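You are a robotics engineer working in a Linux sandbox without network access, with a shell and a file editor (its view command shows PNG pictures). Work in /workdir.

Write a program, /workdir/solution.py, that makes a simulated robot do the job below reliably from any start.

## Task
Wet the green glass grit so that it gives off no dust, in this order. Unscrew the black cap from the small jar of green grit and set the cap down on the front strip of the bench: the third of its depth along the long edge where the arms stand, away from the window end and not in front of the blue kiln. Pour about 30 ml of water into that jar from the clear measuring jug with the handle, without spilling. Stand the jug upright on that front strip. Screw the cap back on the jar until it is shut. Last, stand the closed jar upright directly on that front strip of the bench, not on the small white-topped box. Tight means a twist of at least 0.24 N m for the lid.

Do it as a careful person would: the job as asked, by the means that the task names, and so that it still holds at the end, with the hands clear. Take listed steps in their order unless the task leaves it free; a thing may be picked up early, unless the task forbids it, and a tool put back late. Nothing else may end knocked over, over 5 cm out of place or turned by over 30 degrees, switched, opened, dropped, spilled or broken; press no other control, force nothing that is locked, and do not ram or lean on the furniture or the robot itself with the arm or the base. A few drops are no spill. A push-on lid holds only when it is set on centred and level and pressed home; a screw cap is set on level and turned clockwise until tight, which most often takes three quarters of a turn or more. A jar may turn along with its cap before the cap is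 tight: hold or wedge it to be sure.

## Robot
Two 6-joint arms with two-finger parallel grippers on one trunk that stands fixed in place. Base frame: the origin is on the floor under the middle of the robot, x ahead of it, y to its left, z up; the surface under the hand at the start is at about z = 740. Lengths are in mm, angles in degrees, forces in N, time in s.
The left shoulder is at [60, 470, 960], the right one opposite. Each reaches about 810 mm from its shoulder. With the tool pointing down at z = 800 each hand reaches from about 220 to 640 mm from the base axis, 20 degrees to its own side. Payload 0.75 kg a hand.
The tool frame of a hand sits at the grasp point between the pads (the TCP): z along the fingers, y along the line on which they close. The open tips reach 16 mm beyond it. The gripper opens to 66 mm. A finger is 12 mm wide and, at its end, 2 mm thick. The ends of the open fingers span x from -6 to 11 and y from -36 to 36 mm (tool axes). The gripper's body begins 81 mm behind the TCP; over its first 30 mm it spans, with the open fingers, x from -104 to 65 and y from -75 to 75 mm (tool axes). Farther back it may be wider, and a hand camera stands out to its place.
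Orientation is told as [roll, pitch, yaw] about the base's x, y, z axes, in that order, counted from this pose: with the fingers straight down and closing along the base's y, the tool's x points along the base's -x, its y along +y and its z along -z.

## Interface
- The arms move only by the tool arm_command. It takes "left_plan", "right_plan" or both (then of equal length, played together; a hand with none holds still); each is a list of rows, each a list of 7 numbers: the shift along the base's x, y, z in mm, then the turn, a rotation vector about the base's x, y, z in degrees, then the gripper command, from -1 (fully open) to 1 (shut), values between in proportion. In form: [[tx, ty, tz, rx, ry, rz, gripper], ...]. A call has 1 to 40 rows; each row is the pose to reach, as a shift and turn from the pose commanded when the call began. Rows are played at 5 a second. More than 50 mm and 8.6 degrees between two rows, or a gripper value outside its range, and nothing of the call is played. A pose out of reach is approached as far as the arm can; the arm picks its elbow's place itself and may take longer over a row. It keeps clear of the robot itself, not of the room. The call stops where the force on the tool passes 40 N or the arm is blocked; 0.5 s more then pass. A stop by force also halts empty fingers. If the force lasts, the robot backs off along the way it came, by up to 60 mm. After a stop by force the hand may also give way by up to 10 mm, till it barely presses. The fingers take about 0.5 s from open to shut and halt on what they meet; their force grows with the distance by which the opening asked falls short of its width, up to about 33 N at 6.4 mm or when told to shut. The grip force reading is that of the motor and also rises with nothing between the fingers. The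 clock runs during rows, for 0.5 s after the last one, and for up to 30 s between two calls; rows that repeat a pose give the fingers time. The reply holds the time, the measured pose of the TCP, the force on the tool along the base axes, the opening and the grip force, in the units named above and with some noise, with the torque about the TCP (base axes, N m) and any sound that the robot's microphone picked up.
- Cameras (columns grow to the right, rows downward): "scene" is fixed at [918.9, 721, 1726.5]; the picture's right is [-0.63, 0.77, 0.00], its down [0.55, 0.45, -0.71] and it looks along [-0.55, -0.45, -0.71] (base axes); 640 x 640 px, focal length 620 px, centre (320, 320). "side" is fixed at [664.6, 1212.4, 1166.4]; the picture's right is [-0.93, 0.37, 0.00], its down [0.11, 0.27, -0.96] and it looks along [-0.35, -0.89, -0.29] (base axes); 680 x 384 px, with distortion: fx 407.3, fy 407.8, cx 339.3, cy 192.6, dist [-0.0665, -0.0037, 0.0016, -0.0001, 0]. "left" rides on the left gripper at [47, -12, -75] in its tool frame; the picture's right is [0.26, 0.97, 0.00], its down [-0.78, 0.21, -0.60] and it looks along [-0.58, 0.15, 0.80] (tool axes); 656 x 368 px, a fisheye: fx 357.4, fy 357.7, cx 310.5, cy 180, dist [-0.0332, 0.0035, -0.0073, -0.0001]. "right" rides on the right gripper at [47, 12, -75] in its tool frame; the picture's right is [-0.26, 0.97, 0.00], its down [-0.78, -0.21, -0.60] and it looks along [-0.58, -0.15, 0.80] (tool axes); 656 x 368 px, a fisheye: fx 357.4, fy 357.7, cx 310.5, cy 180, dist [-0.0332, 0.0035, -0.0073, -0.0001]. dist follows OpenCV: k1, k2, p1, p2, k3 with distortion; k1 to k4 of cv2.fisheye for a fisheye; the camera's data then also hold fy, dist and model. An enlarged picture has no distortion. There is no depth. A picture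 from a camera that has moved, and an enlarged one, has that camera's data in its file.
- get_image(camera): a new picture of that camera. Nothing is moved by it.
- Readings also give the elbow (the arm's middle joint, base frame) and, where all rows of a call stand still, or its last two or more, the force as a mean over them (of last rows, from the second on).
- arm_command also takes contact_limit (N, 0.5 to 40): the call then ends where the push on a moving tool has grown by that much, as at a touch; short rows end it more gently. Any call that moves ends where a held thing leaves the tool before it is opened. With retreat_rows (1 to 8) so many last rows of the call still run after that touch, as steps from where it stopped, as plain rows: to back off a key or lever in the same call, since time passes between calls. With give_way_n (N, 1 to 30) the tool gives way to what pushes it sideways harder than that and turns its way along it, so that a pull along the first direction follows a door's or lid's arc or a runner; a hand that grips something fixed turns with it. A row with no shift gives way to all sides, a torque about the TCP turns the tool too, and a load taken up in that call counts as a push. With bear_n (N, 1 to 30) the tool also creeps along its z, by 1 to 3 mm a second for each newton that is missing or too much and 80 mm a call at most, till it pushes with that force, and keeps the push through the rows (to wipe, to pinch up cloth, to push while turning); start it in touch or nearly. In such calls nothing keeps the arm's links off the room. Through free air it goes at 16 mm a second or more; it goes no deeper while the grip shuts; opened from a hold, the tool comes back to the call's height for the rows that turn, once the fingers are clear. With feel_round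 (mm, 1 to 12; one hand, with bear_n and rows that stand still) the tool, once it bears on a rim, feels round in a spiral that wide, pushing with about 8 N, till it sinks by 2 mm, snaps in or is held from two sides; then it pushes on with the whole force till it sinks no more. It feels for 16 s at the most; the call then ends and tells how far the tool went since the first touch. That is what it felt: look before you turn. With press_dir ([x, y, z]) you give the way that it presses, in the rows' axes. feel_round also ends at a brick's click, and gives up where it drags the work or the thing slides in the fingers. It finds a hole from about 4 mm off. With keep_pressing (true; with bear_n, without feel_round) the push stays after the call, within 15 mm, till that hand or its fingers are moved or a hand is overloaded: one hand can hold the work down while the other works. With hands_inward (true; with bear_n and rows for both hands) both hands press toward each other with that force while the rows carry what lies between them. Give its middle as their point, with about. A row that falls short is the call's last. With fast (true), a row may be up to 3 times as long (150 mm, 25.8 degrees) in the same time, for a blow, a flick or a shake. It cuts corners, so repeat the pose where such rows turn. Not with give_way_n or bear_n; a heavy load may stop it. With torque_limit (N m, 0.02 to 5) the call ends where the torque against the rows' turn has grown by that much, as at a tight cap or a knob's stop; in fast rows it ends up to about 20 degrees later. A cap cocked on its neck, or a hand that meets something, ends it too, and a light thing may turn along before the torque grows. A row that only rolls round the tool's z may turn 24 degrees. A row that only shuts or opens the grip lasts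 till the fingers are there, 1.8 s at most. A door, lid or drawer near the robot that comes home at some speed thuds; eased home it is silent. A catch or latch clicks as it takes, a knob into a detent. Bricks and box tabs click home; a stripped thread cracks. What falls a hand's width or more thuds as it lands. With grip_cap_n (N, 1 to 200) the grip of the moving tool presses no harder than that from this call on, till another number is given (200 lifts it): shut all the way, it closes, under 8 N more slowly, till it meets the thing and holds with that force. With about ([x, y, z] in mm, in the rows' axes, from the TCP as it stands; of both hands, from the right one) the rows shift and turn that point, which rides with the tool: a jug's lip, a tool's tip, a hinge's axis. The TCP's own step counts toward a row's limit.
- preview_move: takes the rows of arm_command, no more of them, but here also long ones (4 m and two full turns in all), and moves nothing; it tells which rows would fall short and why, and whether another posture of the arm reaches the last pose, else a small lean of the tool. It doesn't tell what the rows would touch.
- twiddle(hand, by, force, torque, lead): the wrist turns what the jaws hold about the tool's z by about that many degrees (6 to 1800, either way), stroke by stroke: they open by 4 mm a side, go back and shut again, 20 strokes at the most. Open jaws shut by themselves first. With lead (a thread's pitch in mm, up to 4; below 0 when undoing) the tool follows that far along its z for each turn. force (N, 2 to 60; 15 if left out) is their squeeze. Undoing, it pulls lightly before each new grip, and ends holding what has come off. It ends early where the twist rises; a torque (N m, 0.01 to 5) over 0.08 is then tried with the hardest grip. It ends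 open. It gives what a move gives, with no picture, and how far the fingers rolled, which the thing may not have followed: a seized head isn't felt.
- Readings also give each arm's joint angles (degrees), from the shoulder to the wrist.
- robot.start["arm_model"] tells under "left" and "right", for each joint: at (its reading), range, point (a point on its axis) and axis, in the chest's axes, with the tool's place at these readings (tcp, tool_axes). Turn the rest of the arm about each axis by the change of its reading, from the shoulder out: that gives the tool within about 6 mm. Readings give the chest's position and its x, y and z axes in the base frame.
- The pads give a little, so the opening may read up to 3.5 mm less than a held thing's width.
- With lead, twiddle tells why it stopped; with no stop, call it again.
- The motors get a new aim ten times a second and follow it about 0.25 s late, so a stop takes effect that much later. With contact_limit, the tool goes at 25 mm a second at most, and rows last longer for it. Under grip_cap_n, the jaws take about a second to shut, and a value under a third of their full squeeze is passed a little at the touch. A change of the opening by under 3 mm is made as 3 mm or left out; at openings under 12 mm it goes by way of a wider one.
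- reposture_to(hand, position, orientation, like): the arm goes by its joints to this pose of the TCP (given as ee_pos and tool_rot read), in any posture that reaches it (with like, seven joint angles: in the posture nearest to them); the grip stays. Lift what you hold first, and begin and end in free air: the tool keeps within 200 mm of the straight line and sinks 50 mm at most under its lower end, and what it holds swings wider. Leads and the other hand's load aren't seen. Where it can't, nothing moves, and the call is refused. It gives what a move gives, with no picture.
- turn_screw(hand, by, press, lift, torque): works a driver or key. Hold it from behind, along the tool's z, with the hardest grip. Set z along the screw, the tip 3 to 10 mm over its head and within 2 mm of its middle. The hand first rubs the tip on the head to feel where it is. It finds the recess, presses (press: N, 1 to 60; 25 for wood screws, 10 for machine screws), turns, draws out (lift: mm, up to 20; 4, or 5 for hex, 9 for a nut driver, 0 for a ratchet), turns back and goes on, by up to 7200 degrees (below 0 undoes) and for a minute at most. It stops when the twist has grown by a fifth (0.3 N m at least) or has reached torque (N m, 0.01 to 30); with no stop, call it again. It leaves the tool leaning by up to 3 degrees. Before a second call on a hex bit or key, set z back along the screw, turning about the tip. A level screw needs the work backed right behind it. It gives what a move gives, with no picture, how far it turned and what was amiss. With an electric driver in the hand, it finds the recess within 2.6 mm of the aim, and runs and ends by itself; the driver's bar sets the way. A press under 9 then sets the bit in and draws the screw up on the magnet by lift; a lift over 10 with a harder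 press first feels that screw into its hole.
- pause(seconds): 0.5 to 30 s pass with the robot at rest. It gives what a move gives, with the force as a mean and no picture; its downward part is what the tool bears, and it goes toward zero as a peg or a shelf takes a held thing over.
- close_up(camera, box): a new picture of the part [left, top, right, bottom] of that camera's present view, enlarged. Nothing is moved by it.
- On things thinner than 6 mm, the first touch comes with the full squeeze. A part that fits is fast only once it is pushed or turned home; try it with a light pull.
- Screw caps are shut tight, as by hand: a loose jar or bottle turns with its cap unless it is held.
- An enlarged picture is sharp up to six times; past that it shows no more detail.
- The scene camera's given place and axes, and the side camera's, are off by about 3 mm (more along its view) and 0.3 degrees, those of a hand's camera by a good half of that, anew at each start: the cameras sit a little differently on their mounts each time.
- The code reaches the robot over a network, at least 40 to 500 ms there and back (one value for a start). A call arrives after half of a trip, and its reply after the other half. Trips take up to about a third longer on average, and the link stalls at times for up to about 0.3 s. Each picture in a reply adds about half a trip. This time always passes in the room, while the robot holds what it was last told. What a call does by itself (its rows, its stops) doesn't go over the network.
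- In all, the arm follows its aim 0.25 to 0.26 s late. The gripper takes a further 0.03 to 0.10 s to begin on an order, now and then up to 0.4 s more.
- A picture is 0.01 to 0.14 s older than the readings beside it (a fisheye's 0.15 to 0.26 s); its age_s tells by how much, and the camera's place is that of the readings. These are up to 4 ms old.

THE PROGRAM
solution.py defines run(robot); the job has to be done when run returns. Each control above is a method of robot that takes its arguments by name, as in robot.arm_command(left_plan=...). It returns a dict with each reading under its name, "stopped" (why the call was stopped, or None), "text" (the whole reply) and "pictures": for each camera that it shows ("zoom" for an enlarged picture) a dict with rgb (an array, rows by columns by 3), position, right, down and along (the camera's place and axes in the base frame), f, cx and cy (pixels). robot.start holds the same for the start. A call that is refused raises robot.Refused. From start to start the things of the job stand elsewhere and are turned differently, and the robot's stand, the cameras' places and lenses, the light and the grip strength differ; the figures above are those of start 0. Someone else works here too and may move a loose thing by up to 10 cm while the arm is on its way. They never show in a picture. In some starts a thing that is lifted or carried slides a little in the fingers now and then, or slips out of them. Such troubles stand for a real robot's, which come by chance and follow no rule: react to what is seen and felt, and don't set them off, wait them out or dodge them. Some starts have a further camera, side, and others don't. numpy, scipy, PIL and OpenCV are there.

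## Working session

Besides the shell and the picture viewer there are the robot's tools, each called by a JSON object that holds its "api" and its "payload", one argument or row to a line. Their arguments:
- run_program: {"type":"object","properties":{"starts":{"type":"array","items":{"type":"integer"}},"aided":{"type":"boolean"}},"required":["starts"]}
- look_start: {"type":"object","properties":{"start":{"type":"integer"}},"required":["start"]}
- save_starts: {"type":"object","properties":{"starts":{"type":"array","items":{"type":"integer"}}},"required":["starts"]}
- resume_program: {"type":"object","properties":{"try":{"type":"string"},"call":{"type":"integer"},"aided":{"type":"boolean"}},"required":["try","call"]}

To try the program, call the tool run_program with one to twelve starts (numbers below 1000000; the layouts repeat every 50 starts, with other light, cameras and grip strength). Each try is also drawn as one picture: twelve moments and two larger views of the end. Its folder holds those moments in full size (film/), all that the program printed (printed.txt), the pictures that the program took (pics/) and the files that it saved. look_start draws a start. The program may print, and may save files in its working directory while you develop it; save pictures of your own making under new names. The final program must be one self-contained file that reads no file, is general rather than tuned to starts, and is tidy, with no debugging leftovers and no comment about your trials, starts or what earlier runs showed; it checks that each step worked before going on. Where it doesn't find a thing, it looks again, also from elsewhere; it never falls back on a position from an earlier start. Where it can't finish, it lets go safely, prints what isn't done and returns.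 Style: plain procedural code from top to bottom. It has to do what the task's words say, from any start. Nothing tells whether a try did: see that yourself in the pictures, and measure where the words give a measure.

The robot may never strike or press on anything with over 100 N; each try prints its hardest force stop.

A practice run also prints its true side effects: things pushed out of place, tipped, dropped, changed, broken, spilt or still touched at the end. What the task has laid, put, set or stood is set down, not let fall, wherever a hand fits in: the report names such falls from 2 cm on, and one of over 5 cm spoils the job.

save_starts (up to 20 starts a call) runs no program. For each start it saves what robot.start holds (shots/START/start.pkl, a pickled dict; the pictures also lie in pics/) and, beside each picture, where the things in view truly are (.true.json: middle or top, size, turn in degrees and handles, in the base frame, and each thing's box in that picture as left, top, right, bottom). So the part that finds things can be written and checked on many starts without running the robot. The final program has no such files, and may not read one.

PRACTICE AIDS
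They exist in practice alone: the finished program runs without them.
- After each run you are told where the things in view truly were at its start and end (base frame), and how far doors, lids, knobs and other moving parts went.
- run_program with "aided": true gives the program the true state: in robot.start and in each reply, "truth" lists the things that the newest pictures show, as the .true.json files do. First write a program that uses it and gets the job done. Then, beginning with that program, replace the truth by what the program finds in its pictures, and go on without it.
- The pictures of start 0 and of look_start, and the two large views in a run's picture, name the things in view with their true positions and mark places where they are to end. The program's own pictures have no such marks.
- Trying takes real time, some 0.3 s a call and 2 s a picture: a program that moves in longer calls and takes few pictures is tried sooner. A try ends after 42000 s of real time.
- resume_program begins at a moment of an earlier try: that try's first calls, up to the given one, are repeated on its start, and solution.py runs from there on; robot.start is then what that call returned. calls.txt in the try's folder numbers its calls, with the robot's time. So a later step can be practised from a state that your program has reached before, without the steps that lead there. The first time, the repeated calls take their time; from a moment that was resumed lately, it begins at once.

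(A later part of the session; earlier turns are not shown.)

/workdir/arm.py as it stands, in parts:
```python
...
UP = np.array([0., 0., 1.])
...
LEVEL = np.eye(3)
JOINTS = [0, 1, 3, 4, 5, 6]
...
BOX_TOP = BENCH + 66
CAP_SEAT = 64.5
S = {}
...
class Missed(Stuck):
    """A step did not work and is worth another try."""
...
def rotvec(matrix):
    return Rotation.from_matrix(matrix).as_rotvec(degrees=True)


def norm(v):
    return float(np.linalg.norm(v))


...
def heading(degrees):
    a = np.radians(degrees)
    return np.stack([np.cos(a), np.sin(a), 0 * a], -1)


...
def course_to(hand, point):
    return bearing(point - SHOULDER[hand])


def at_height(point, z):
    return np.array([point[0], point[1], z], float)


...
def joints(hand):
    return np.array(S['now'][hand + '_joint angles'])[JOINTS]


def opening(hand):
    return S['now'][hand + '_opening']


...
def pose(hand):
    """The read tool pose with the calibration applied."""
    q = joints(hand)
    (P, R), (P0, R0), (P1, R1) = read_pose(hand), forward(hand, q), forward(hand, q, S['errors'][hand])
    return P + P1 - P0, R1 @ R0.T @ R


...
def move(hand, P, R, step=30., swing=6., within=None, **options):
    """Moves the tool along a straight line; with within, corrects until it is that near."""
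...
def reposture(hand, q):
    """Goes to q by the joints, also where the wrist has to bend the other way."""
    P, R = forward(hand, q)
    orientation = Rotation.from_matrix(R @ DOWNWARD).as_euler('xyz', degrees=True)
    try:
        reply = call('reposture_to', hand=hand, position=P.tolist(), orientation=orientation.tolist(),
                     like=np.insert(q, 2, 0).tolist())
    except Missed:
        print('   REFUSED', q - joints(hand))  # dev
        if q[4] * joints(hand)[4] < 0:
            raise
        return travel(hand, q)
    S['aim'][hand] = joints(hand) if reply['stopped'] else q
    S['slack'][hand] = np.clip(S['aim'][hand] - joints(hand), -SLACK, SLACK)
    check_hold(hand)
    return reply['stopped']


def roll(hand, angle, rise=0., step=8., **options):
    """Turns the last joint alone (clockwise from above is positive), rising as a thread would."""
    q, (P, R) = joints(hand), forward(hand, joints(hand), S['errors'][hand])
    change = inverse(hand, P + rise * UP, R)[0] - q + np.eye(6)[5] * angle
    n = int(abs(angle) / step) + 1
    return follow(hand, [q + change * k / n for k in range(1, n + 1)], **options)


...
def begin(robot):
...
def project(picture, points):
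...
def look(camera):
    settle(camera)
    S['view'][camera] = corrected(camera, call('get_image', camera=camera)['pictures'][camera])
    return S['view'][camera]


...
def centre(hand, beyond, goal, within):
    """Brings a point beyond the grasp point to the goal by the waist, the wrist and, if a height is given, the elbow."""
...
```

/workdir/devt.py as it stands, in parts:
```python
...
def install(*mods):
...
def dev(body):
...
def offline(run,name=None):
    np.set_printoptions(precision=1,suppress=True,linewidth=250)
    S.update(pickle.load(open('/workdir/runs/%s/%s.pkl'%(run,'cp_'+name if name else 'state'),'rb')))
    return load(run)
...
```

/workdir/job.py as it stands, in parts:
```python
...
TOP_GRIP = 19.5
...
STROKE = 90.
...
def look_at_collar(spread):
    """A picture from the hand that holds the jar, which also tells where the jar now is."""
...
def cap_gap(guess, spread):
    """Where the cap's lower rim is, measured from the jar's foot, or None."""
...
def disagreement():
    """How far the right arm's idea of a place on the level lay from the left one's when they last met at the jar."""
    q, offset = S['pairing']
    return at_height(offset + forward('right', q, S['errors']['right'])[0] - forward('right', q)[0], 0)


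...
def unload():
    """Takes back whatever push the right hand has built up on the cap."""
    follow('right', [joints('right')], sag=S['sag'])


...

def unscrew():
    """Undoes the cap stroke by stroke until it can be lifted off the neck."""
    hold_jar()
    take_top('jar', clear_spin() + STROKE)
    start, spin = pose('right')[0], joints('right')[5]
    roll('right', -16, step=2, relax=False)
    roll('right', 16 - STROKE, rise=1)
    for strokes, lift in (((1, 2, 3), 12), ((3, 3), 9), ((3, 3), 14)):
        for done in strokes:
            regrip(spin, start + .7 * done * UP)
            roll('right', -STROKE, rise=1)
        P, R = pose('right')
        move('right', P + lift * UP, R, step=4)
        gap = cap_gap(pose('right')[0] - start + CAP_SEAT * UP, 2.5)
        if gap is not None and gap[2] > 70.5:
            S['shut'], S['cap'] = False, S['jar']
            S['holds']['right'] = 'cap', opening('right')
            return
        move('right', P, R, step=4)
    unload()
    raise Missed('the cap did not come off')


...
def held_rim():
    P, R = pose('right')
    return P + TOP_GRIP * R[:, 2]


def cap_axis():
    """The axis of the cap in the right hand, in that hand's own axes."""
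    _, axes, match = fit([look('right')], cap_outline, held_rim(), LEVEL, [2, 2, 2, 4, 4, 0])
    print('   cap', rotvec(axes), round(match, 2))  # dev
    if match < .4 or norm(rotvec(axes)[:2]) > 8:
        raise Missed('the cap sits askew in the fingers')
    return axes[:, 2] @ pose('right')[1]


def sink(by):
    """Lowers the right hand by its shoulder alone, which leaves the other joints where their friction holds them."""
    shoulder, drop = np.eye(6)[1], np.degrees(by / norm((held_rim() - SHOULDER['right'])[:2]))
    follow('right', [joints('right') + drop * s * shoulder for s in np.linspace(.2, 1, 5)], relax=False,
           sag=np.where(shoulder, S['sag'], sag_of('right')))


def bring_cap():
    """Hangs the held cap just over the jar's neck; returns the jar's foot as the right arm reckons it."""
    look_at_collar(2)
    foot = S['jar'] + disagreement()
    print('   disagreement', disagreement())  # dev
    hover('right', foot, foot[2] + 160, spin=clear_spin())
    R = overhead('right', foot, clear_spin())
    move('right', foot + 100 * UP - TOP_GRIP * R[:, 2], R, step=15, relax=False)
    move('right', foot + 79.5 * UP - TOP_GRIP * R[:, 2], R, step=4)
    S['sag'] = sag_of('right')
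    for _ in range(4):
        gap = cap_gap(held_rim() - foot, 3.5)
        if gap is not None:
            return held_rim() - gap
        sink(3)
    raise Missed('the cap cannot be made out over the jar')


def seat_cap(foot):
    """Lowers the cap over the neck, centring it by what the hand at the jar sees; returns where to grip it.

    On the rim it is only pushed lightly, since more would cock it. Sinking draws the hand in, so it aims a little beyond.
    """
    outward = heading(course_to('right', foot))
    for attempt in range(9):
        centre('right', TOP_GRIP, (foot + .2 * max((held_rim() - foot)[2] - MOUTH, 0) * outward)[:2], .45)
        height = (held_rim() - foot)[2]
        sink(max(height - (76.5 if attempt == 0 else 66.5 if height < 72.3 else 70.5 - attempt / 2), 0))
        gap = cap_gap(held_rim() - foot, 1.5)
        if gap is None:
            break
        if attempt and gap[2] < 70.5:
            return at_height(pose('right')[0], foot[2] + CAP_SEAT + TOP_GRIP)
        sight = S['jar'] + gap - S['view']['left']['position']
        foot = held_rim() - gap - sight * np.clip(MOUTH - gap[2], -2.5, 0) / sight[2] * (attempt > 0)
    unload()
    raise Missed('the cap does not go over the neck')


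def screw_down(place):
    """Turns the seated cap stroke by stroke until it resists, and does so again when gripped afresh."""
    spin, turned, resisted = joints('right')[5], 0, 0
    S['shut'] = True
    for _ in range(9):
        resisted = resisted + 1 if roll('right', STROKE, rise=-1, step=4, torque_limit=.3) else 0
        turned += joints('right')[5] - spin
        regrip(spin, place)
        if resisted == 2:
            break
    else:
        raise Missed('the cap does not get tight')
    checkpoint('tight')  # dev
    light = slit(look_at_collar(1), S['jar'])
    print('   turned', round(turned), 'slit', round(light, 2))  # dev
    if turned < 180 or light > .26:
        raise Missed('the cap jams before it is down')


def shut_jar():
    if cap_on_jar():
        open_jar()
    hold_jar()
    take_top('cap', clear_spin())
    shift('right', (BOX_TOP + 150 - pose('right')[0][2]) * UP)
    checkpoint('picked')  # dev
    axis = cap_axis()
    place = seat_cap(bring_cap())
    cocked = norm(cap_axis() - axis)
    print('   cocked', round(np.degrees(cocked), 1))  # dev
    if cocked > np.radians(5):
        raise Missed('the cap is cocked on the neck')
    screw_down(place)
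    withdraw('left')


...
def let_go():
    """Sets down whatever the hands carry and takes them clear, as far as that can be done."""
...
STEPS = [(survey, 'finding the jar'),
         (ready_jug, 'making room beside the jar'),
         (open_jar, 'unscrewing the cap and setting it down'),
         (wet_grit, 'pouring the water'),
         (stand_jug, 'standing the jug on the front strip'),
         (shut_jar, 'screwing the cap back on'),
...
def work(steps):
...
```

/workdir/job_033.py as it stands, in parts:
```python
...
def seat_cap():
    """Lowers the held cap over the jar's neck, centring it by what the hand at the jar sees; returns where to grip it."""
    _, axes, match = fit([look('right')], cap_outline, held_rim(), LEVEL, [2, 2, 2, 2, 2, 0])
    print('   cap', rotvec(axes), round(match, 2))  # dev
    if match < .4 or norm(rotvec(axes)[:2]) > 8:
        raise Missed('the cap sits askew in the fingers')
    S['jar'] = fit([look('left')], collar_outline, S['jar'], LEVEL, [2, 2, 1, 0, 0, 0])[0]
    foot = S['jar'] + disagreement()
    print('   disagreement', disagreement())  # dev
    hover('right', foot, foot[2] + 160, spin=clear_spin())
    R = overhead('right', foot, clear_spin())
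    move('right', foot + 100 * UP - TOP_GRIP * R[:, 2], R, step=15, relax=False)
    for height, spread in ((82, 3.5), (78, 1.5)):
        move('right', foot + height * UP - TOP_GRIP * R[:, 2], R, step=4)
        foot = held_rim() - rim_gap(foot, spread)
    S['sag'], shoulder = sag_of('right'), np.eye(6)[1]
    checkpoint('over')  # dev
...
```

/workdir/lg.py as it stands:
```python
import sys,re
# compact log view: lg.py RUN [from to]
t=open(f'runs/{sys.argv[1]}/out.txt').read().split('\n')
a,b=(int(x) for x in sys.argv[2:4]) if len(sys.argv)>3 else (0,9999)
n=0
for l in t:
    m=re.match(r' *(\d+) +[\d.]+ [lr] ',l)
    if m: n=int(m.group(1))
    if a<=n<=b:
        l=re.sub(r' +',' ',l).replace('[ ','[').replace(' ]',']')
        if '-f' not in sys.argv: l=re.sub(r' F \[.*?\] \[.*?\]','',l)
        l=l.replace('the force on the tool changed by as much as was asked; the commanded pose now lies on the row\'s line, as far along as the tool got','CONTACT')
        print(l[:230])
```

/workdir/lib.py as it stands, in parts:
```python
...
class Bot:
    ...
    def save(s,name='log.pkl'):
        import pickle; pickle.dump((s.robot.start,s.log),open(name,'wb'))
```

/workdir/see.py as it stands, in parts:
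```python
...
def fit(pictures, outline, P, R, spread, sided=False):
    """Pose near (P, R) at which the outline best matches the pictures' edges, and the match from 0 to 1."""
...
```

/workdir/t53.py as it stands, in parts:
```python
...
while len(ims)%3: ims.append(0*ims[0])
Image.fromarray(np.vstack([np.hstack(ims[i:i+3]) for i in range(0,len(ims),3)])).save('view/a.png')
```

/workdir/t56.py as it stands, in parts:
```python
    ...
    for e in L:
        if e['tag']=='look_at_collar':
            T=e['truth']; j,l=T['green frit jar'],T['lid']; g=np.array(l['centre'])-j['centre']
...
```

```bash
cd /workdir && python3 lg.py 035_start81 470 533 | grep -v "^ left" | cut -c1-150 | grep -v centre; cat > t57.py <<'E'
import sys,re,numpy as np,cv2
import arm,see,job,devt
from arm import *
from see import *
from PIL import Image
ims=[]
for run,a,b in (('035_start81',490,533),('035_start63',395,420)):
    L=devt.offline(run)
    t=open('runs/%s/out.txt'%run).read().split('\n'); k=-1; G={}; C={}
    num=lambda s:np.array([float(x) for x in s[s.index('[')+1:s.index(']')].split()])
    for l in t:
        if l.startswith('   collar'): k+=1; C[k]=num(l)
        if l.startswith('   gap'): G[k]=num(l)
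    es=[e for e in L if e['tag']=='look_at_collar']
    for k,e in enumerate(es):
        if a<=e['call']<=b and k in G:
            p=e['picture']; im=p['rgb'].copy()
            for o,P,c in ((near_collar_outline,C[k],(0,255,255)),(skirt_outline,C[k]+G[k],(255,255,0))):
                for u,v in project(p,o(p['position']-P)[:,:3]+P): cv2.circle(im,(int(u),int(v)),1,c,-1)
            cv2.putText(im,str(e['call']),(160,250),0,.6,(255,255,255))
            ims.append(im[:260,150:550])
ims=ims[:12]
while len(ims)%3: ims.append(0*ims[0])
Image.fromarray(np.vstack([np.hstack(ims[i:i+3]) for i in range(0,len(ims),3)])).save('view/a.png')
E
python3 t57.py
```

```text
 true lid [343, -187, 895, 37, 1]
476 759.8 r sink<seat_cap [340.4 -183.9 900.5] q [46.5 14.3 103.3 -1.9 61.4 -122.] o 42.4
 true lid [341, -188, 887, 37, 0]
 collar [340.8 -188.9 808.6] [0.1 0. -0.1] 0.63
 gap [0.4 2.5 76.8] guess [0.3 0.4 74.3] 0.55
 true lid [340, -190, 887, 37, 1]
482 765.3 r sink<seat_cap [341.2 -184.9 897.1] q [46.4 14.8 103.2 -1.9 61.4 -122.2] o 42.4
 true lid [341, -189, 884, 38, 5]
 collar [340.1 -188.5 808.6] [-0.2 0.3 0.5] 0.64
 gap [1.3 1.9 74.4] guess [1.1 1.3 73.4] 0.51
 true lid [340, -190, 882, 38, 7]
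487 769.8 r sink<seat_cap [339.3 -186.4 893.7] q [46.3 15.3 103.2 -1.7 62. -122.2] o 42.4
 true jar [338, -190, 843, -89, 1]
 collar [338.5 -189.3 809.1] [0.3 0.2 0.9] 0.64
 gap [0.5 2.5 72.3] guess [-1. 0.3 71.] 0.46
 true lid [338, -190, 881, 37, 6]
 true jar [336, -189, 844, -90, 5] lid [338, -192, 882, 37, 6]
 true jar [335, -189, 845, -90, 7]
492 774.3 r sink<seat_cap [338.8 -188.6 895.1] q [45.9 15.4 102.9 -1.2 63. -122.2] o 42.4
 collar [340.2 -193.6 807.8] [3.6 -3.9 2.1] 0.38
 gap [2.2 0.8 76.2] guess [-0.3 0.2 73.7] 0.49
 true lid [336, -192, 882, 37, 6]
 true jar [333, -189, 844, -90, 7]
 true jar [333, -188, 844, -89, 5] lid [335, -190, 882, 38, 5]
500 781.4 r sink<seat_cap [334.3 -184.7 893.7] q [47.1 15.6 102.8 -1.9 63.1 -122.1] o 42.4
 true jar [333, -188, 843, -89, 3]
 collar [334.2 -191.5 805.2] [-0.4 -2.2 2.] 0.39
 gap [0.1 2.6 76.] guess [-0.8 1.7 73.1] 0.47
 true jar [332, -187, 843, -89, 1] lid [333, -188, 881, 38, 5] box [332, -201, 773, -90, 0]
 true jar [330, -187, 843, -88, 2] lid [331, -188, 881, 38, 4]
 true lid [333, -189, 881, 38, 3]
508 788.4 r sink<seat_cap [333.9 -184.1 893.1] q [46.8 15.7 102.7 -1.1 63.3 -122.4] o 42.4
 true jar [332, -186, 844, -87, 3]
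 collar [335.7 -192.3 802.2] [1.5 -3.8 2.] 0.25
 gap [-0. 0.7 77.] guess [0.6 1. 73.9] 0.38
 true lid [334, -186, 880, 38, 2]
 true jar [331, -186, 843, -87, 1] lid [332, -185, 879, 38, 2]
516 795.4 r sink<seat_cap [331.7 -181. 892.2] q [47.7 15.9 102.6 -1.9 63. -122.] o 42.4
 collar [332.5 -189.8 801.2] [-0.9 -1.1 2.] 0.27
 gap [-1.4 3.4 76.] guess [-0.3 -0.5 73.6] 0.44
 true box [334, -202, 773, -90, 0]
524 802.5 r sink<seat_cap [332. -181.2 892.] q [47.4 15.9 102.7 -1.3 63. -122.5] o 42.4
 collar [333. -190.4 801.] [-0.9 -2.5 2.] 0.29
 gap [-1.6 3.3 77.3] guess [-0.3 0.9 74.3] 0.46
 true lid [332, -185, 879, 38, 0]
531 808.6 r sink<seat_cap [332.8 -180.3 891.1] q [47.5 16.1 102.7 -1.4 62.6 -122.] o 42.4
 true jar [332, -184, 843, -87, 0]
 collar [333.7 -189.3 800.5] [-1.7 -2.1 2.] 0.3
 gap [-2.5 3. 77.] guess [1. 0.3 73.9] 0.42
533 810.2 r unload<seat_cap [332.8 -180.3 890.9] q [47.5 16.1 102.7 -1.4 62.6 -122.1] o 42.4
TROUBLE step the cap does not go over the neck
```

View /workdir/view/a.png

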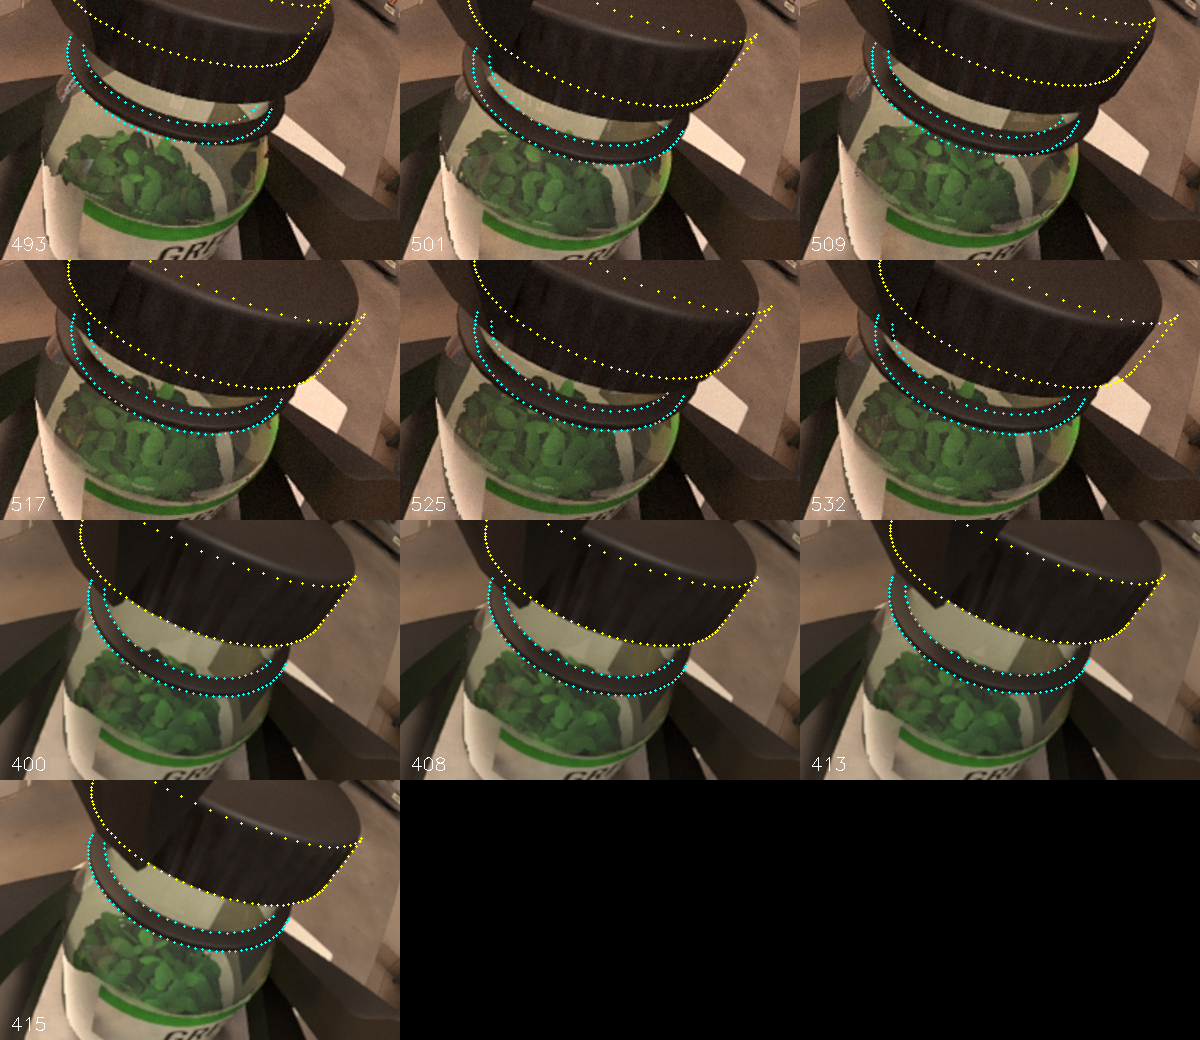

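```bash
cd /workdir && cat > t58.py <<'E'
import sys,re,glob,numpy as np
import arm,see,job,devt
from arm import *
np.set_printoptions(precision=1,suppress=True,linewidth=250)
rows=[]
for d in sorted(glob.glob('runs/035_start*')):
    run=d[5:]
    L=devt.offline(run)
    t=open('runs/%s/out.txt'%run).read().split('\n'); k=-1; G={}; C={}
    num=lambda s:np.array([float(x) for x in s[s.index('[')+1:s.index(']')].split()])
    for l in t:
        if l.startswith('   collar'): k+=1; C[k]=num(l)
        if l.startswith('   gap') and float(l.split()[-1])>.45: G[k]=num(l)
    es=[e for e in L if e['tag']=='look_at_collar']
    for k in range(len(es)-1):
        a,b=es[k],es[k+1]
        if k in G and k+1 in G and b['call']-a['call']<10 and G[k][2]>75.5 and G[k+1][2]>72.5:
            rim=lambda e:e['poses']['right'][0]+19.5*e['poses']['right'][1][:,2]
            o=heading(course_to('right',C[k])); B=np.array([o,np.cross(UP,o),UP])
            dq=(np.array(b['now']['right_joint angles'])-a['now']['right_joint angles'])[JOINTS]
            dm=B@(rim(b)-rim(a)); dv=B@(G[k+1]+C[k+1]-G[k]-C[k]); 
            tv=B@(np.array(b['truth']['lid']['centre'])-a['truth']['lid']['centre'])
            rows.append(np.r_[dm,dv,dq,G[k][2]])
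            print(run[4:],b['call']-a['call']-2,'gap',B@G[k],'->',B@G[k+1],'motor',dm,'seen',dv,'true',tv,'dq',dq[[0,1,2,4]])
R=np.array(rows)
for i in (0,1):
    for name,m in (('all',R[:,-1]>0),('low',R[:,-1]<79.6)):
        A=np.c_[R[m,i],R[m,2]]; c=np.linalg.lstsq(A,R[m,3+i],rcond=None)[0]
        print(i,name,m.sum(),c.round(2).tolist(),np.std(A@c-R[m,3+i]).round(2))
E
python3 t58.py
```

```text
start54 2 gap [-0.5 -0.1 80.4] -> [ 2.8  0.4 78.3] motor [ 2.9  0.1 -3.3] seen [ 3.1  0.6 -2.4] true [ 3. -1. -4.] dq [ 0.   0.3  0.1 -1.1]
start54 2 gap [ 2.8  0.4 78.3] -> [-1.3 -0.4 73.8] motor [-4.  -1.  -4.5] seen [-4.3 -0.7 -4.8] true [-4.2 -0.6 -4. ] dq [-0.1  0.6  0.   0.9]
start54 5 gap [ 1.6 -0.2 79.4] -> [ 1.6  0.  74.4] motor [-0.4 -0.2 -7. ] seen [ 0.1  0.5 -6.2] true [ 0.  0. -7.] dq [-0.1  0.8  0.  -0.2]
start54 3 gap [-1.4  0.  81. ] -> [ 2.2  0.9 78.5] motor [ 3.   0.  -3.7] seen [ 3.5  0.7 -2.8] true [ 2.8  0.4 -4. ] dq [-0.1  0.4  0.2 -1.1]
start54 6 gap [ 2.2  0.9 78.5] -> [ 2.6 -0.4 74.3] motor [ 0.7 -1.5 -4.8] seen [ 0.7 -1.3 -4.3] true [ 0.2 -1.4 -4. ] dq [-0.1  0.5  0.2 -0.6]
start61 6 gap [ 1.9 -2.9 77.7] -> [ 0.5 -1.2 76.7] motor [-1.6  1.8 -0.9] seen [-1.2  1.7 -1. ] true [-1.5  1.3 -1. ] dq [ 0.1  0.   0.3 -0.2]
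start61 1 gap [ 0.5 -1.2 76.7] -> [ 0.1  0.6 73.9] motor [-0.2  1.6 -2.8] seen [-0.4  1.7 -2.9] true [ 0.5  2.2 -3. ] dq [0.3 0.3 0.  0. ]
start61 1 gap [ 0.9  0.3 80.7] -> [ 1.6  0.5 77.9] motor [ 0.6 -0.1 -3.3] seen [ 0.8 -0.  -2.8] true [ 0.  0. -3.] dq [-0.1  0.4  0.  -0.3]
start63 0 gap [ 0.7  0.1 79.9] -> [ 0.4  0.8 77.3] motor [-0.7  0.5 -3.2] seen [-0.2  0.7 -2.7] true [-0.6  0.8 -3. ] dq [ 0.   0.2  0.2 -0.3]
start63 2 gap [ 3.6 -1.  83.2] -> [ 0.2 -1.6 76.2] motor [-4.  -0.6 -8.3] seen [-2.9 -0.5 -7.4] true [-3.6 -0.1 -8. ] dq [-0.1  1.2 -0.1  0.8]
start63 0 gap [ 0.2 -1.6 76.2] -> [ 0.3 -1.5 76.3] motor [0. 0. 0.] seen [0.4 1.  0.1] true [0.8 0.6 0. ] dq [0. 0. 0. 0.]
start63 6 gap [ 0.2 -1.5 76.3] -> [ 0.6 -0.9 78.3] motor [-0.3  2.5  0.2] seen [-0.2  2.   0.6] true [-1.2  1.6  0. ] dq [ 0.1  0.2 -0.4  0.6]
start63 6 gap [ 0.6 -0.9 78.3] -> [-0.4 -2.4 75.9] motor [ 0.6  0.7 -0. ] seen [-0.2  0.2 -0.9] true [0.8 0.6 0. ] dq [ 0.3  0.  -0.1  0. ]
start63 6 gap [-0.4 -2.4 75.9] -> [-0.6  0.2 76.5] motor [ 1.3  5.6 -1. ] seen [ 1.5  5.5 -0.9] true [ 0.9  5.6 -1. ] dq [ 0.9  0.1  0.1 -0.5]
start63 2 gap [-1.4  3.2 81.1] -> [ 1.3  0.1 77.3] motor [ 2.5 -3.3 -4.4] seen [ 2.8 -3.2 -3.7] true [ 2.3 -3.3 -4. ] dq [-0.5  0.4  0.2 -1.1]
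start65 6 gap [-0.6  0.4 81. ] -> [ 0.2  0.5 79. ] motor [ 0.9  0.1 -2.3] seen [ 0.7 -0.1 -2.1] true [ 1.4 -0.  -2. ] dq [ 0.1  0.2  0.1 -0.5]
start65 6 gap [ 0.2  0.5 79. ] -> [ 0.6 -0.5 72.6] motor [ 0.5 -0.9 -6.4] seen [ 0.4 -1.  -6.5] true [ 0.7 -0.7 -6. ] dq [-0.2  0.8  0.1 -0.5]
start65 1 gap [-2.3  4.  80.5] -> [ 2.3 -0.  79.5] motor [ 4.  -4.2 -1.9] seen [ 4.5 -3.8 -0.9] true [ 4.2 -4.2 -2. ] dq [-0.5  0.2  0.1 -1.4]
start65 2 gap [ 2.3 -0.  79.5] -> [-1.9  0.1 74.2] motor [-4.2  0.2 -5.2] seen [-4.4 -0.1 -5.6] true [-4.2  0.  -5. ] dq [0.  0.6 0.2 0.6]
start75 3 gap [ 0.6  1.  83.9] -> [ 1.6  0.3 78.1] motor [ 1.5 -0.9 -5.7] seen [ 0.9 -0.9 -6.2] true [ 0.2 -1.4 -7. ] dq [-0.1  0.7  0.1 -0.7]
start75 6 gap [ 2.9 -1.8 81.5] -> [ 1.7 -2.6 74.4] motor [-1.5 -1.6 -8.1] seen [-1.  -1.1 -7.2] true [-1.2 -1.6 -9. ] dq [-0.2  0.9  0.3 -0.5]
start75 6 gap [ 2.4  3.1 79.1] -> [ 1.3  0.9 74.6] motor [-1.1 -2.5 -4.6] seen [-1.2 -2.4 -4.8] true [-0.4 -2.2 -4. ] dq [-0.2  0.6  0.1  0. ]
start81 6 gap [ 1.1  1.3 78.9] -> [-0.4  0.4 74.1] motor [-1.2 -1.1 -4.6] seen [-0.9 -0.9 -4.6] true [-0.7 -0.7 -5. ] dq [-0.1  0.7  0.   0.1]
start81 4 gap [-0.6  0.1 78.4] -> [ 0.3  1.1 76.9] motor [ 0.7  0.7 -2.4] seen [ 0.7  0.7 -2. ] true [ 0.  0. -2.] dq [ 0.   0.3  0.  -0.3]
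start81 5 gap [ 2.9  0.9 80.4] -> [ 2.   0.1 74.1] motor [-2.  -1.1 -7.1] seen [-1.2 -0.8 -6.8] true [-2.1 -0.7 -8. ] dq [-0.1  1.   0.1 -0.1]
start81 4 gap [ 2.1  1.5 76.8] -> [ 2.3  0.4 74.4] motor [-0.3 -1.4 -3.4] seen [-0.  -0.3 -2.4] true [-0.7 -0.7 -3. ] dq [-0.1  0.5 -0.1  0. ]
start81 6 gap [ 2.1 -1.  76.2] -> [ 1.9  1.8 76. ] motor [-0.5  5.7 -1.4] seen [-3.   8.5 -2.8] true [-0.   5.7 -1. ] dq [ 1.2  0.2 -0.1  0.1]
start81 6 gap [ 1.3  2.7 80.1] -> [ 1.9  1.  73.9] motor [ 0.  -1.8 -7.5] seen [ 0.1 -1.8 -7.5] true [-0.  -1.4 -6. ] dq [-0.2  1.1 -0.1 -0.3]
start83 3 gap [-0.2  1.8 80.7] -> [ 0.  0. 79.] motor [-0.4 -2.2 -2.3] seen [ 0.3 -1.7 -1.7] true [-0.9 -2.  -2. ] dq [-0.3  0.2  0.3 -0.5]
start83 3 gap [ 0.  0. 79.] -> [ 1.1  0.6 74.2] motor [ 1.3  0.9 -5.1] seen [ 1.1  0.6 -5. ] true [ 1.5  1.3 -5. ] dq [ 0.1  0.6  0.1 -0.6]
start85 4 gap [-2.5  2.  84.8] -> [ 0.2 -0.4 75.7] motor [  1.8  -3.3 -11. ] seen [ 2.8 -2.6 -9.6] true [  2.3  -1.9 -11. ] dq [-0.5  1.2  0.4 -1.7]
start85 0 gap [ 0.2 -0.4 75.7] -> [ 0.7 -0.3 76.1] motor [0. 0. 0.] seen [0.9 0.8 0.6] true [0. 0. 0.] dq [0. 0. 0. 0.]
start85 0 gap [ 0.7 -0.3 76.1] -> [ 0.7 -0.4 76.3] motor [ 0.2  0.  -0.3] seen [0.2 0.1 0.4] true [0. 0. 0.] dq [ 0.   0.2 -0.1  0.1]
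start85 2 gap [ 0.7 -0.4 76.3] -> [ 0.5 -0.7 76.2] motor [-0.7  0.2  0. ] seen [-0.8  0.1 -0.2] true [0. 0. 0.] dq [0.1 0.  0.  0.2]
start85 6 gap [ 0.5  1.7 81.7] -> [ 1.   0.2 76.5] motor [ 0.4 -1.4 -5.2] seen [ 0.3 -1.5 -5. ] true [ 0.1 -1.4 -5. ] dq [-0.2  0.6  0.2 -0.6]
0 all 35 [1.01, -0.04] 0.59
0 low 20 [1.03, -0.0] 0.66
1 all 35 [1.08, -0.06] 0.58
1 low 20 [1.12, -0.05] 0.7
```

```bash
cd /workdir && cat > t59.py <<'E'
import sys,re,glob,numpy as np
rows=[]
for d in sorted(glob.glob('runs/035_start*')):
    t=open(d+'/out.txt').read().split('\n'); prev=None; o=''; z=99
    num=lambda s:np.array([float(x) for x in s.split()])
    for l in t:
        m=re.match(r'   gap \[(.*?)\]',l)
        if m: z=num(m.group(1))[2]
        m=re.match(r' *(\d+) +[\d.]+ r (\S+) +\[(.*?)\] q \[(.*?)\] F \[(.*?)\] \[(.*?)\]',l)
        if not m: continue
        q=num(m.group(4)); n=m.group(2)
        if prev is not None and n in('centre<seat_cap','sink<seat_cap'):
            dq=q-prev
            o+=' %+.1f/%+.1f'%(dq[4],dq[0]) if n[0]=='c' else ' | sink %+.1f/%+.1f (%+.1f q3 %+.1f q4 %+.1f)'%(dq[4],dq[0],dq[1],dq[2],dq[3])
            if n[0]=='s':
                if z>76.5: print(d[14:],'z%.0f'%z,o)
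                o=''
        prev=q
E
python3 t59.py | head -70
```

```text
54 z80  -0.1/+0.0 -0.3/+0.0 | sink -0.7/+0.0 (+0.4 q3 +0.1 q4 +0.0)
54 z78  +0.5/+0.0 +0.1/+0.0 | sink +0.3/-0.1 (+0.5 q3 +0.1 q4 +0.0)
54 z81  -0.6/-0.1 -0.1/+0.0 -0.1/+0.0 | sink -0.3/+0.0 (+0.4 q3 +0.1 q4 +0.1)
54 z78  +0.0/+0.0 +0.0/+0.0 +0.2/-0.1 +0.2/+0.0 -0.2/+0.0 +0.0/+0.0 | sink -0.8/+0.0 (+0.3 q3 +0.0 q4 +0.0)
61 z78  +0.0/+0.2 +0.0/+0.1 +0.0/+0.1 +0.0/+0.0 +0.1/+0.0 -0.3/-0.2 | sink +0.0/-0.1 (+0.0 q3 +0.0 q4 +0.0)
61 z77  +0.0/+0.3 | sink +0.0/+0.0 (+0.4 q3 +0.0 q4 +0.0)
61 z81  +0.0/+0.0 | sink -0.3/-0.1 (+0.4 q3 +0.0 q4 +0.2)
61 z78  +0.4/-0.1 +0.0/+0.0 -0.3/+0.0 -0.1/+0.0 | sink +0.1/+0.0 (+0.8 q3 +0.0 q4 +0.0)
63 z80  | sink -0.3/+0.0 (+0.2 q3 +0.2 q4 +0.2)
63 z77  +0.0/+0.0 -0.2/-0.1 | sink -0.3/+0.0 (+0.4 q3 +0.1 q4 +0.0)
63 z78  +0.0/+0.0 +0.0/+0.0 +0.0/+0.1 -0.2/+0.1 +0.0/+0.1 +0.0/+0.0 | sink +0.2/+0.0 (+0.1 q3 -0.2 q4 +0.1)
63 z80  -0.9/+0.2 -0.6/+0.3 -0.1/+0.0 +0.0/+0.0 +0.0/+0.0 +0.1/-0.1 | sink +0.2/+0.0 (+0.4 q3 +0.0 q4 +0.0)
63 z77  +0.0/-0.1 +0.0/+0.1 -0.6/+0.0 +0.4/+0.0 | sink +0.1/+0.0 (+0.2 q3 -0.1 q4 -0.1)
63 z81  -0.4/-0.4 -0.3/-0.1 | sink -0.4/+0.0 (+0.4 q3 +0.1 q4 +0.0)
63 z77  +0.4/+0.0 +0.0/+0.0 -0.3/+0.0 | sink -0.3/+0.0 (+0.6 q3 +0.0 q4 +0.1)
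65 z81  -0.4/+0.0 +0.0/-0.1 +0.0/+0.0 -0.5/+0.0 +0.2/+0.2 +0.0/+0.0 | sink +0.2/+0.0 (+0.3 q3 +0.0 q4 +0.1)
65 z79  +0.0/+0.0 -0.2/+0.0 -0.2/+0.0 +0.0/-0.2 +0.1/+0.0 +0.0/+0.0 | sink -0.2/+0.0 (+0.5 q3 +0.0 q4 +0.0)
65 z80  -1.1/-0.5 | sink -0.3/+0.0 (+0.2 q3 +0.0 q4 +0.0)
65 z80  +0.0/+0.0 +0.2/+0.0 | sink +0.4/+0.0 (+0.5 q3 +0.1 q4 -0.1)
75 z84  +0.0/+0.0 -0.4/-0.2 +0.0/+0.1 | sink -0.3/+0.0 (+0.7 q3 +0.1 q4 +0.0)
75 z78  +0.3/+0.0 | sink -0.1/-0.1 (+0.7 q3 +0.0 q4 +0.0)
75 z82  -1.0/+0.0 -0.1/+0.0 +0.0/+0.1 | sink -0.4/+0.2 (+0.5 q3 +0.0 q4 -0.1)
75 z79  +0.5/-0.2 -0.2/-0.3 -0.1/+0.0 +0.0/+0.0 +0.0/+0.1 +0.0/+0.2 | sink -0.2/+0.0 (+0.4 q3 +0.0 q4 +0.1)
81 z81  -0.3/+0.0 -0.1/-0.1 -0.7/+0.1 +0.3/+0.0 +0.1/+0.0 | sink +0.2/-0.1 (+0.6 q3 +0.0 q4 +0.0)
81 z79  +0.0/+0.0 +0.2/-0.3 +0.0/+0.0 -0.5/+0.3 +0.0/+0.0 +0.4/+0.0 | sink +0.0/-0.1 (+0.4 q3 +0.0 q4 +0.1)
81 z78  -0.1/-0.1 -0.5/-0.1 +0.2/+0.0 +0.0/+0.1 | sink +0.1/+0.1 (+0.3 q3 +0.0 q4 +0.0)
81 z77  +0.1/+0.0 -0.2/-0.2 | sink -0.1/-0.1 (+0.8 q3 +0.1 q4 +0.0)
81 z81  +0.0/-0.1 -0.7/-0.1 -0.1/-0.1 +0.4/+0.0 +0.0/+0.0 -0.6/+0.0 | sink +0.1/+0.0 (+0.3 q3 +0.0 q4 +0.0)
81 z80  +0.0/+0.0 +0.6/+0.0 +0.0/+0.0 -0.3/+0.0 +0.0/+0.0 | sink -0.4/-0.1 (+0.6 q3 +0.1 q4 +0.1)
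81 z82  +0.0/+0.0 +0.0/+0.0 +0.0/+0.0 -0.4/-0.3 -0.1/+0.0 +0.0/+0.0 | sink +0.1/+0.2 (+1.1 q3 +0.0 q4 -0.2)
81 z77  +0.5/-0.1 +0.1/-0.1 +0.0/+0.0 +0.0/+0.0 | sink -0.6/+0.1 (+0.4 q3 +0.0 q4 +0.0)
81 z77  -0.4/+0.3 +0.0/+0.2 +0.1/+0.1 +0.1/+0.1 +0.1/+0.2 -0.1/+0.0 | sink -0.1/+0.0 (-0.1 q3 +0.0 q4 +0.0)
81 z77  -0.1/+0.0 +0.0/+0.0 +0.1/+0.0 +0.0/+0.1 -0.1/+0.0 | sink -0.3/+0.0 (+0.1 q3 +0.1 q4 +0.0)
81 z82  -0.7/-0.2 +0.0/-0.1 +0.0/-0.1 -0.3/+0.0 -0.1/+0.0 +0.1/+0.2 | sink +0.2/+0.1 (+0.7 q3 +0.1 q4 +0.1)
81 z80  +0.3/-0.2 +0.0/-0.4 -0.4/+0.0 +0.0/+0.0 -0.1/+0.0 +0.0/+0.2 | sink -0.1/+0.2 (+0.7 q3 +0.0 q4 -0.3)
83 z82  -0.3/-0.2 -0.1/-0.2 +0.0/+0.0 -0.2/+0.2 -0.1/+0.0 +0.0/-0.1 | sink +0.1/+0.0 (+0.3 q3 +0.2 q4 +0.0)
83 z80  +0.0/+0.0 -0.1/+0.0 +0.0/+0.0 -0.6/+0.0 +0.4/+0.0 | sink -0.1/+0.0 (+0.5 q3 +0.1 q4 +0.0)
83 z81  -0.7/-0.1 +0.0/-0.1 +0.0/+0.0 | sink +0.2/-0.1 (+0.2 q3 +0.1 q4 +0.0)
83 z79  +0.0/+0.0 -0.3/+0.0 -0.1/+0.1 | sink -0.2/+0.0 (+0.4 q3 +0.0 q4 +0.2)
85 z85  -0.6/-0.5 -0.2/+0.0 +0.0/+0.0 +0.0/+0.2 +0.0/+0.0 -0.1/+0.0 | sink -0.4/-0.1 (+0.9 q3 +0.0 q4 -0.1)
85 z77  +0.2/+0.0 | sink +0.0/-0.2 (+0.7 q3 +0.0 q4 +0.3)
85 z77  +0.0/+0.0 +0.0/+0.2 +0.1/+0.4 +0.1/+0.0 +0.0/+0.0 -0.5/+0.0 | sink -0.1/-0.1 (+0.0 q3 +0.0 q4 +0.2)
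85 z82  -0.1/-0.1 +0.0/+0.0 -0.4/-0.2 -0.1/+0.0 +0.2/+0.0 +0.2/+0.1 | sink -0.4/+0.0 (+0.6 q3 +0.0 q4 +0.0)
```

```bash
cd /workdir && cat > t60.py <<'E'
import sys,re,glob,numpy as np
import arm,see,job,devt
from arm import *
from see import *
np.set_printoptions(precision=1,suppress=True,linewidth=250)
for run in ('035_start81','035_start63','035_start85','035_start75'):
    L=devt.offline(run)
    es=[(i,e) for i,e in enumerate(L) if e['tag']=='look_at_collar']
    for mode in ('foot','collar','collar_z'):
        ms=[]
        for i,e in es:
            P,R=e['poses']['left']; p=e['picture']
            fresh=any(x['tag']=='sight_box' for x in L[last:i]) if ms else True
            last=i
            up=0*UP if mode=='foot' else 60*UP
            if fresh: clasp=R.T@(at_height(P,BOX_TOP+2)+up-P); z=BOX_TOP+2
            g=P+R@clasp-up
            if mode=='collar_z': g=at_height(g,z)
            foot,_,m=fit([p],near_collar_outline,g,LEVEL,[1.5+.5*fresh]*2+[.8,0,0,0],sided=True)
            if m>.43: clasp=R.T@(foot+up-P); z=foot[2]
            ms.append((m,norm(foot-g),foot[2]))
        ms=np.array(ms); print(run,mode,len(ms),'mean match %.3f'%ms[:,0].mean(),'bad',(ms[:,0]<.43).sum(),'mean shift %.2f'%ms[:,1].mean(),'z',ms[:,2].min().round(1),ms[:,2].max().round(1))
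E
python3 t60.py
```

```text
035_start81 foot 43 mean match 0.527 bad 10 mean shift 1.92 z 800.5 810.5
035_start81 collar 43 mean match 0.533 bad 10 mean shift 1.82 z 800.5 810.5
035_start81 collar_z 43 mean match 0.535 bad 9 mean shift 1.83 z 807.2 813.1
035_start63 foot 33 mean match 0.654 bad 3 mean shift 1.33 z 805.1 809.5
035_start63 collar 33 mean match 0.653 bad 3 mean shift 1.27 z 805.1 809.5
035_start63 collar_z 33 mean match 0.657 bad 3 mean shift 1.17 z 805.2 808.8
035_start85 foot 26 mean match 0.523 bad 3 mean shift 1.49 z 804.8 809.7
035_start85 collar 26 mean match 0.523 bad 3 mean shift 1.44 z 804.8 809.7
035_start85 collar_z 26 mean match 0.527 bad 3 mean shift 1.39 z 804.8 810.2
035_start75 foot 23 mean match 0.628 bad 2 mean shift 1.32 z 806.3 809.9
035_start75 collar 23 mean match 0.628 bad 2 mean shift 1.27 z 806.3 810.0
035_start75 collar_z 23 mean match 0.627 bad 2 mean shift 1.33 z 806.3 809.9
```

```bash
cd /workdir && python3 - <<'E'
t=open('job.py').read()
def sub(a,b):
    global t
    assert t.count(a)==1,a; t=t.replace(a,b)
sub('''def unscrew():
''','''def comes_off(lift):
    """Pulls the cap up a little and looks whether the jar stays behind; if it does not, lets the cap down again."""
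    P, R = pose('right')
    move('right', P + lift * UP, R, step=4)
    gap = cap_gap(pose('right')[0] - P + 68.5 * UP, 2.5)
    print('   pulled', pose('right')[0] - P, gap)  # dev
    if gap is not None and gap[2] > 72:
        S['shut'], S['cap'] = False, S['jar']
        S['holds']['right'] = 'cap', opening('right')
        return True
    move('right', P, R, step=4)
    return False


def unscrew():
''')
sub('''        P, R = pose('right')
        move('right', P + lift * UP, R, step=4)
        gap = cap_gap(pose('right')[0] - start + CAP_SEAT * UP, 2.5)
        if gap is not None and gap[2] > 70.5:
            S['shut'], S['cap'] = False, S['jar']
            S['holds']['right'] = 'cap', opening('right')
            return
        move('right', P, R, step=4)
''','''        if comes_off(lift):
            return
''')
a=t.index('def cap_axis():'); b=t.index('def sink(by):')
t=t[:a]+t[b:]
sub('''    look_at_collar(2)
    foot = S['jar'] + disagreement()
''','''    _, axes, match = fit([look('right')], cap_outline, held_rim(), LEVEL, [2, 2, 2, 2, 2, 0])
    print('   cap', rotvec(axes), round(match, 2))  # dev
    if match < .4 or norm(rotvec(axes)[:2]) > 8:
        raise Missed('the cap sits askew in the fingers')
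    look_at_collar(2)
    foot = S['jar'] + disagreement()
''')
sub('''    axis = cap_axis()
    place = seat_cap(bring_cap())
    cocked = norm(cap_axis() - axis)
    print('   cocked', round(np.degrees(cocked), 1))  # dev
    if cocked > np.radians(5):
        raise Missed('the cap is cocked on the neck')
    screw_down(place)
''','''    screw_down(seat_cap(bring_cap()))
''')
sub("for attempt in range(9):\n        centre","for attempt in range(7):\n        centre")
sub("(76.5 if attempt == 0","(77.5 if attempt == 0")
sub('''    S['shut'] = True
    for _ in range(9):
        resisted = resisted + 1 if roll('right', STROKE, rise=-1, step=4, torque_limit=.3) else 0
        turned += joints('right')[5] - spin
''','''    for stroke in range(9):
        resisted = resisted + 1 if roll('right', STROKE, rise=-1, step=4, torque_limit=.3) else 0
        turned += joints('right')[5] - spin
        if stroke == 0:
            unload()
            if comes_off(10):
                raise Missed('the thread did not take')
            S['shut'] = True
''')
open('job.py','w').write(t)
E
cat > solution.py <<'E'
import sys,os; sys.path.insert(0,'/workdir')
import arm, see, job, devt
from job import *
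def body():
    job.work(STEPS[:3])
    real,screw=job.seat_cap,job.screw_down
    def skew(foot):
        job.centre('right', TOP_GRIP, (foot+[-2.2,0,0])[:2], .45)
        job.sink((held_rim()-foot)[2]-64)
        job.cap_gap(held_rim()-foot,1.5)
        return at_height(pose('right')[0], foot[2] + CAP_SEAT + TOP_GRIP)
    for k in range(3):
        print('ROUND',k)
        def step():
            if k==1 and not S.get('skewed'):
                S['skewed']=True; job.seat_cap=skew
            else: job.seat_cap=real
            job.shut_jar()
        job.work([(step,'shut')]); job.let_go()
def run(robot):
    arm.begin(robot); devt.install(see,job); devt.dev(body)
E
```

```text
(no output)
```

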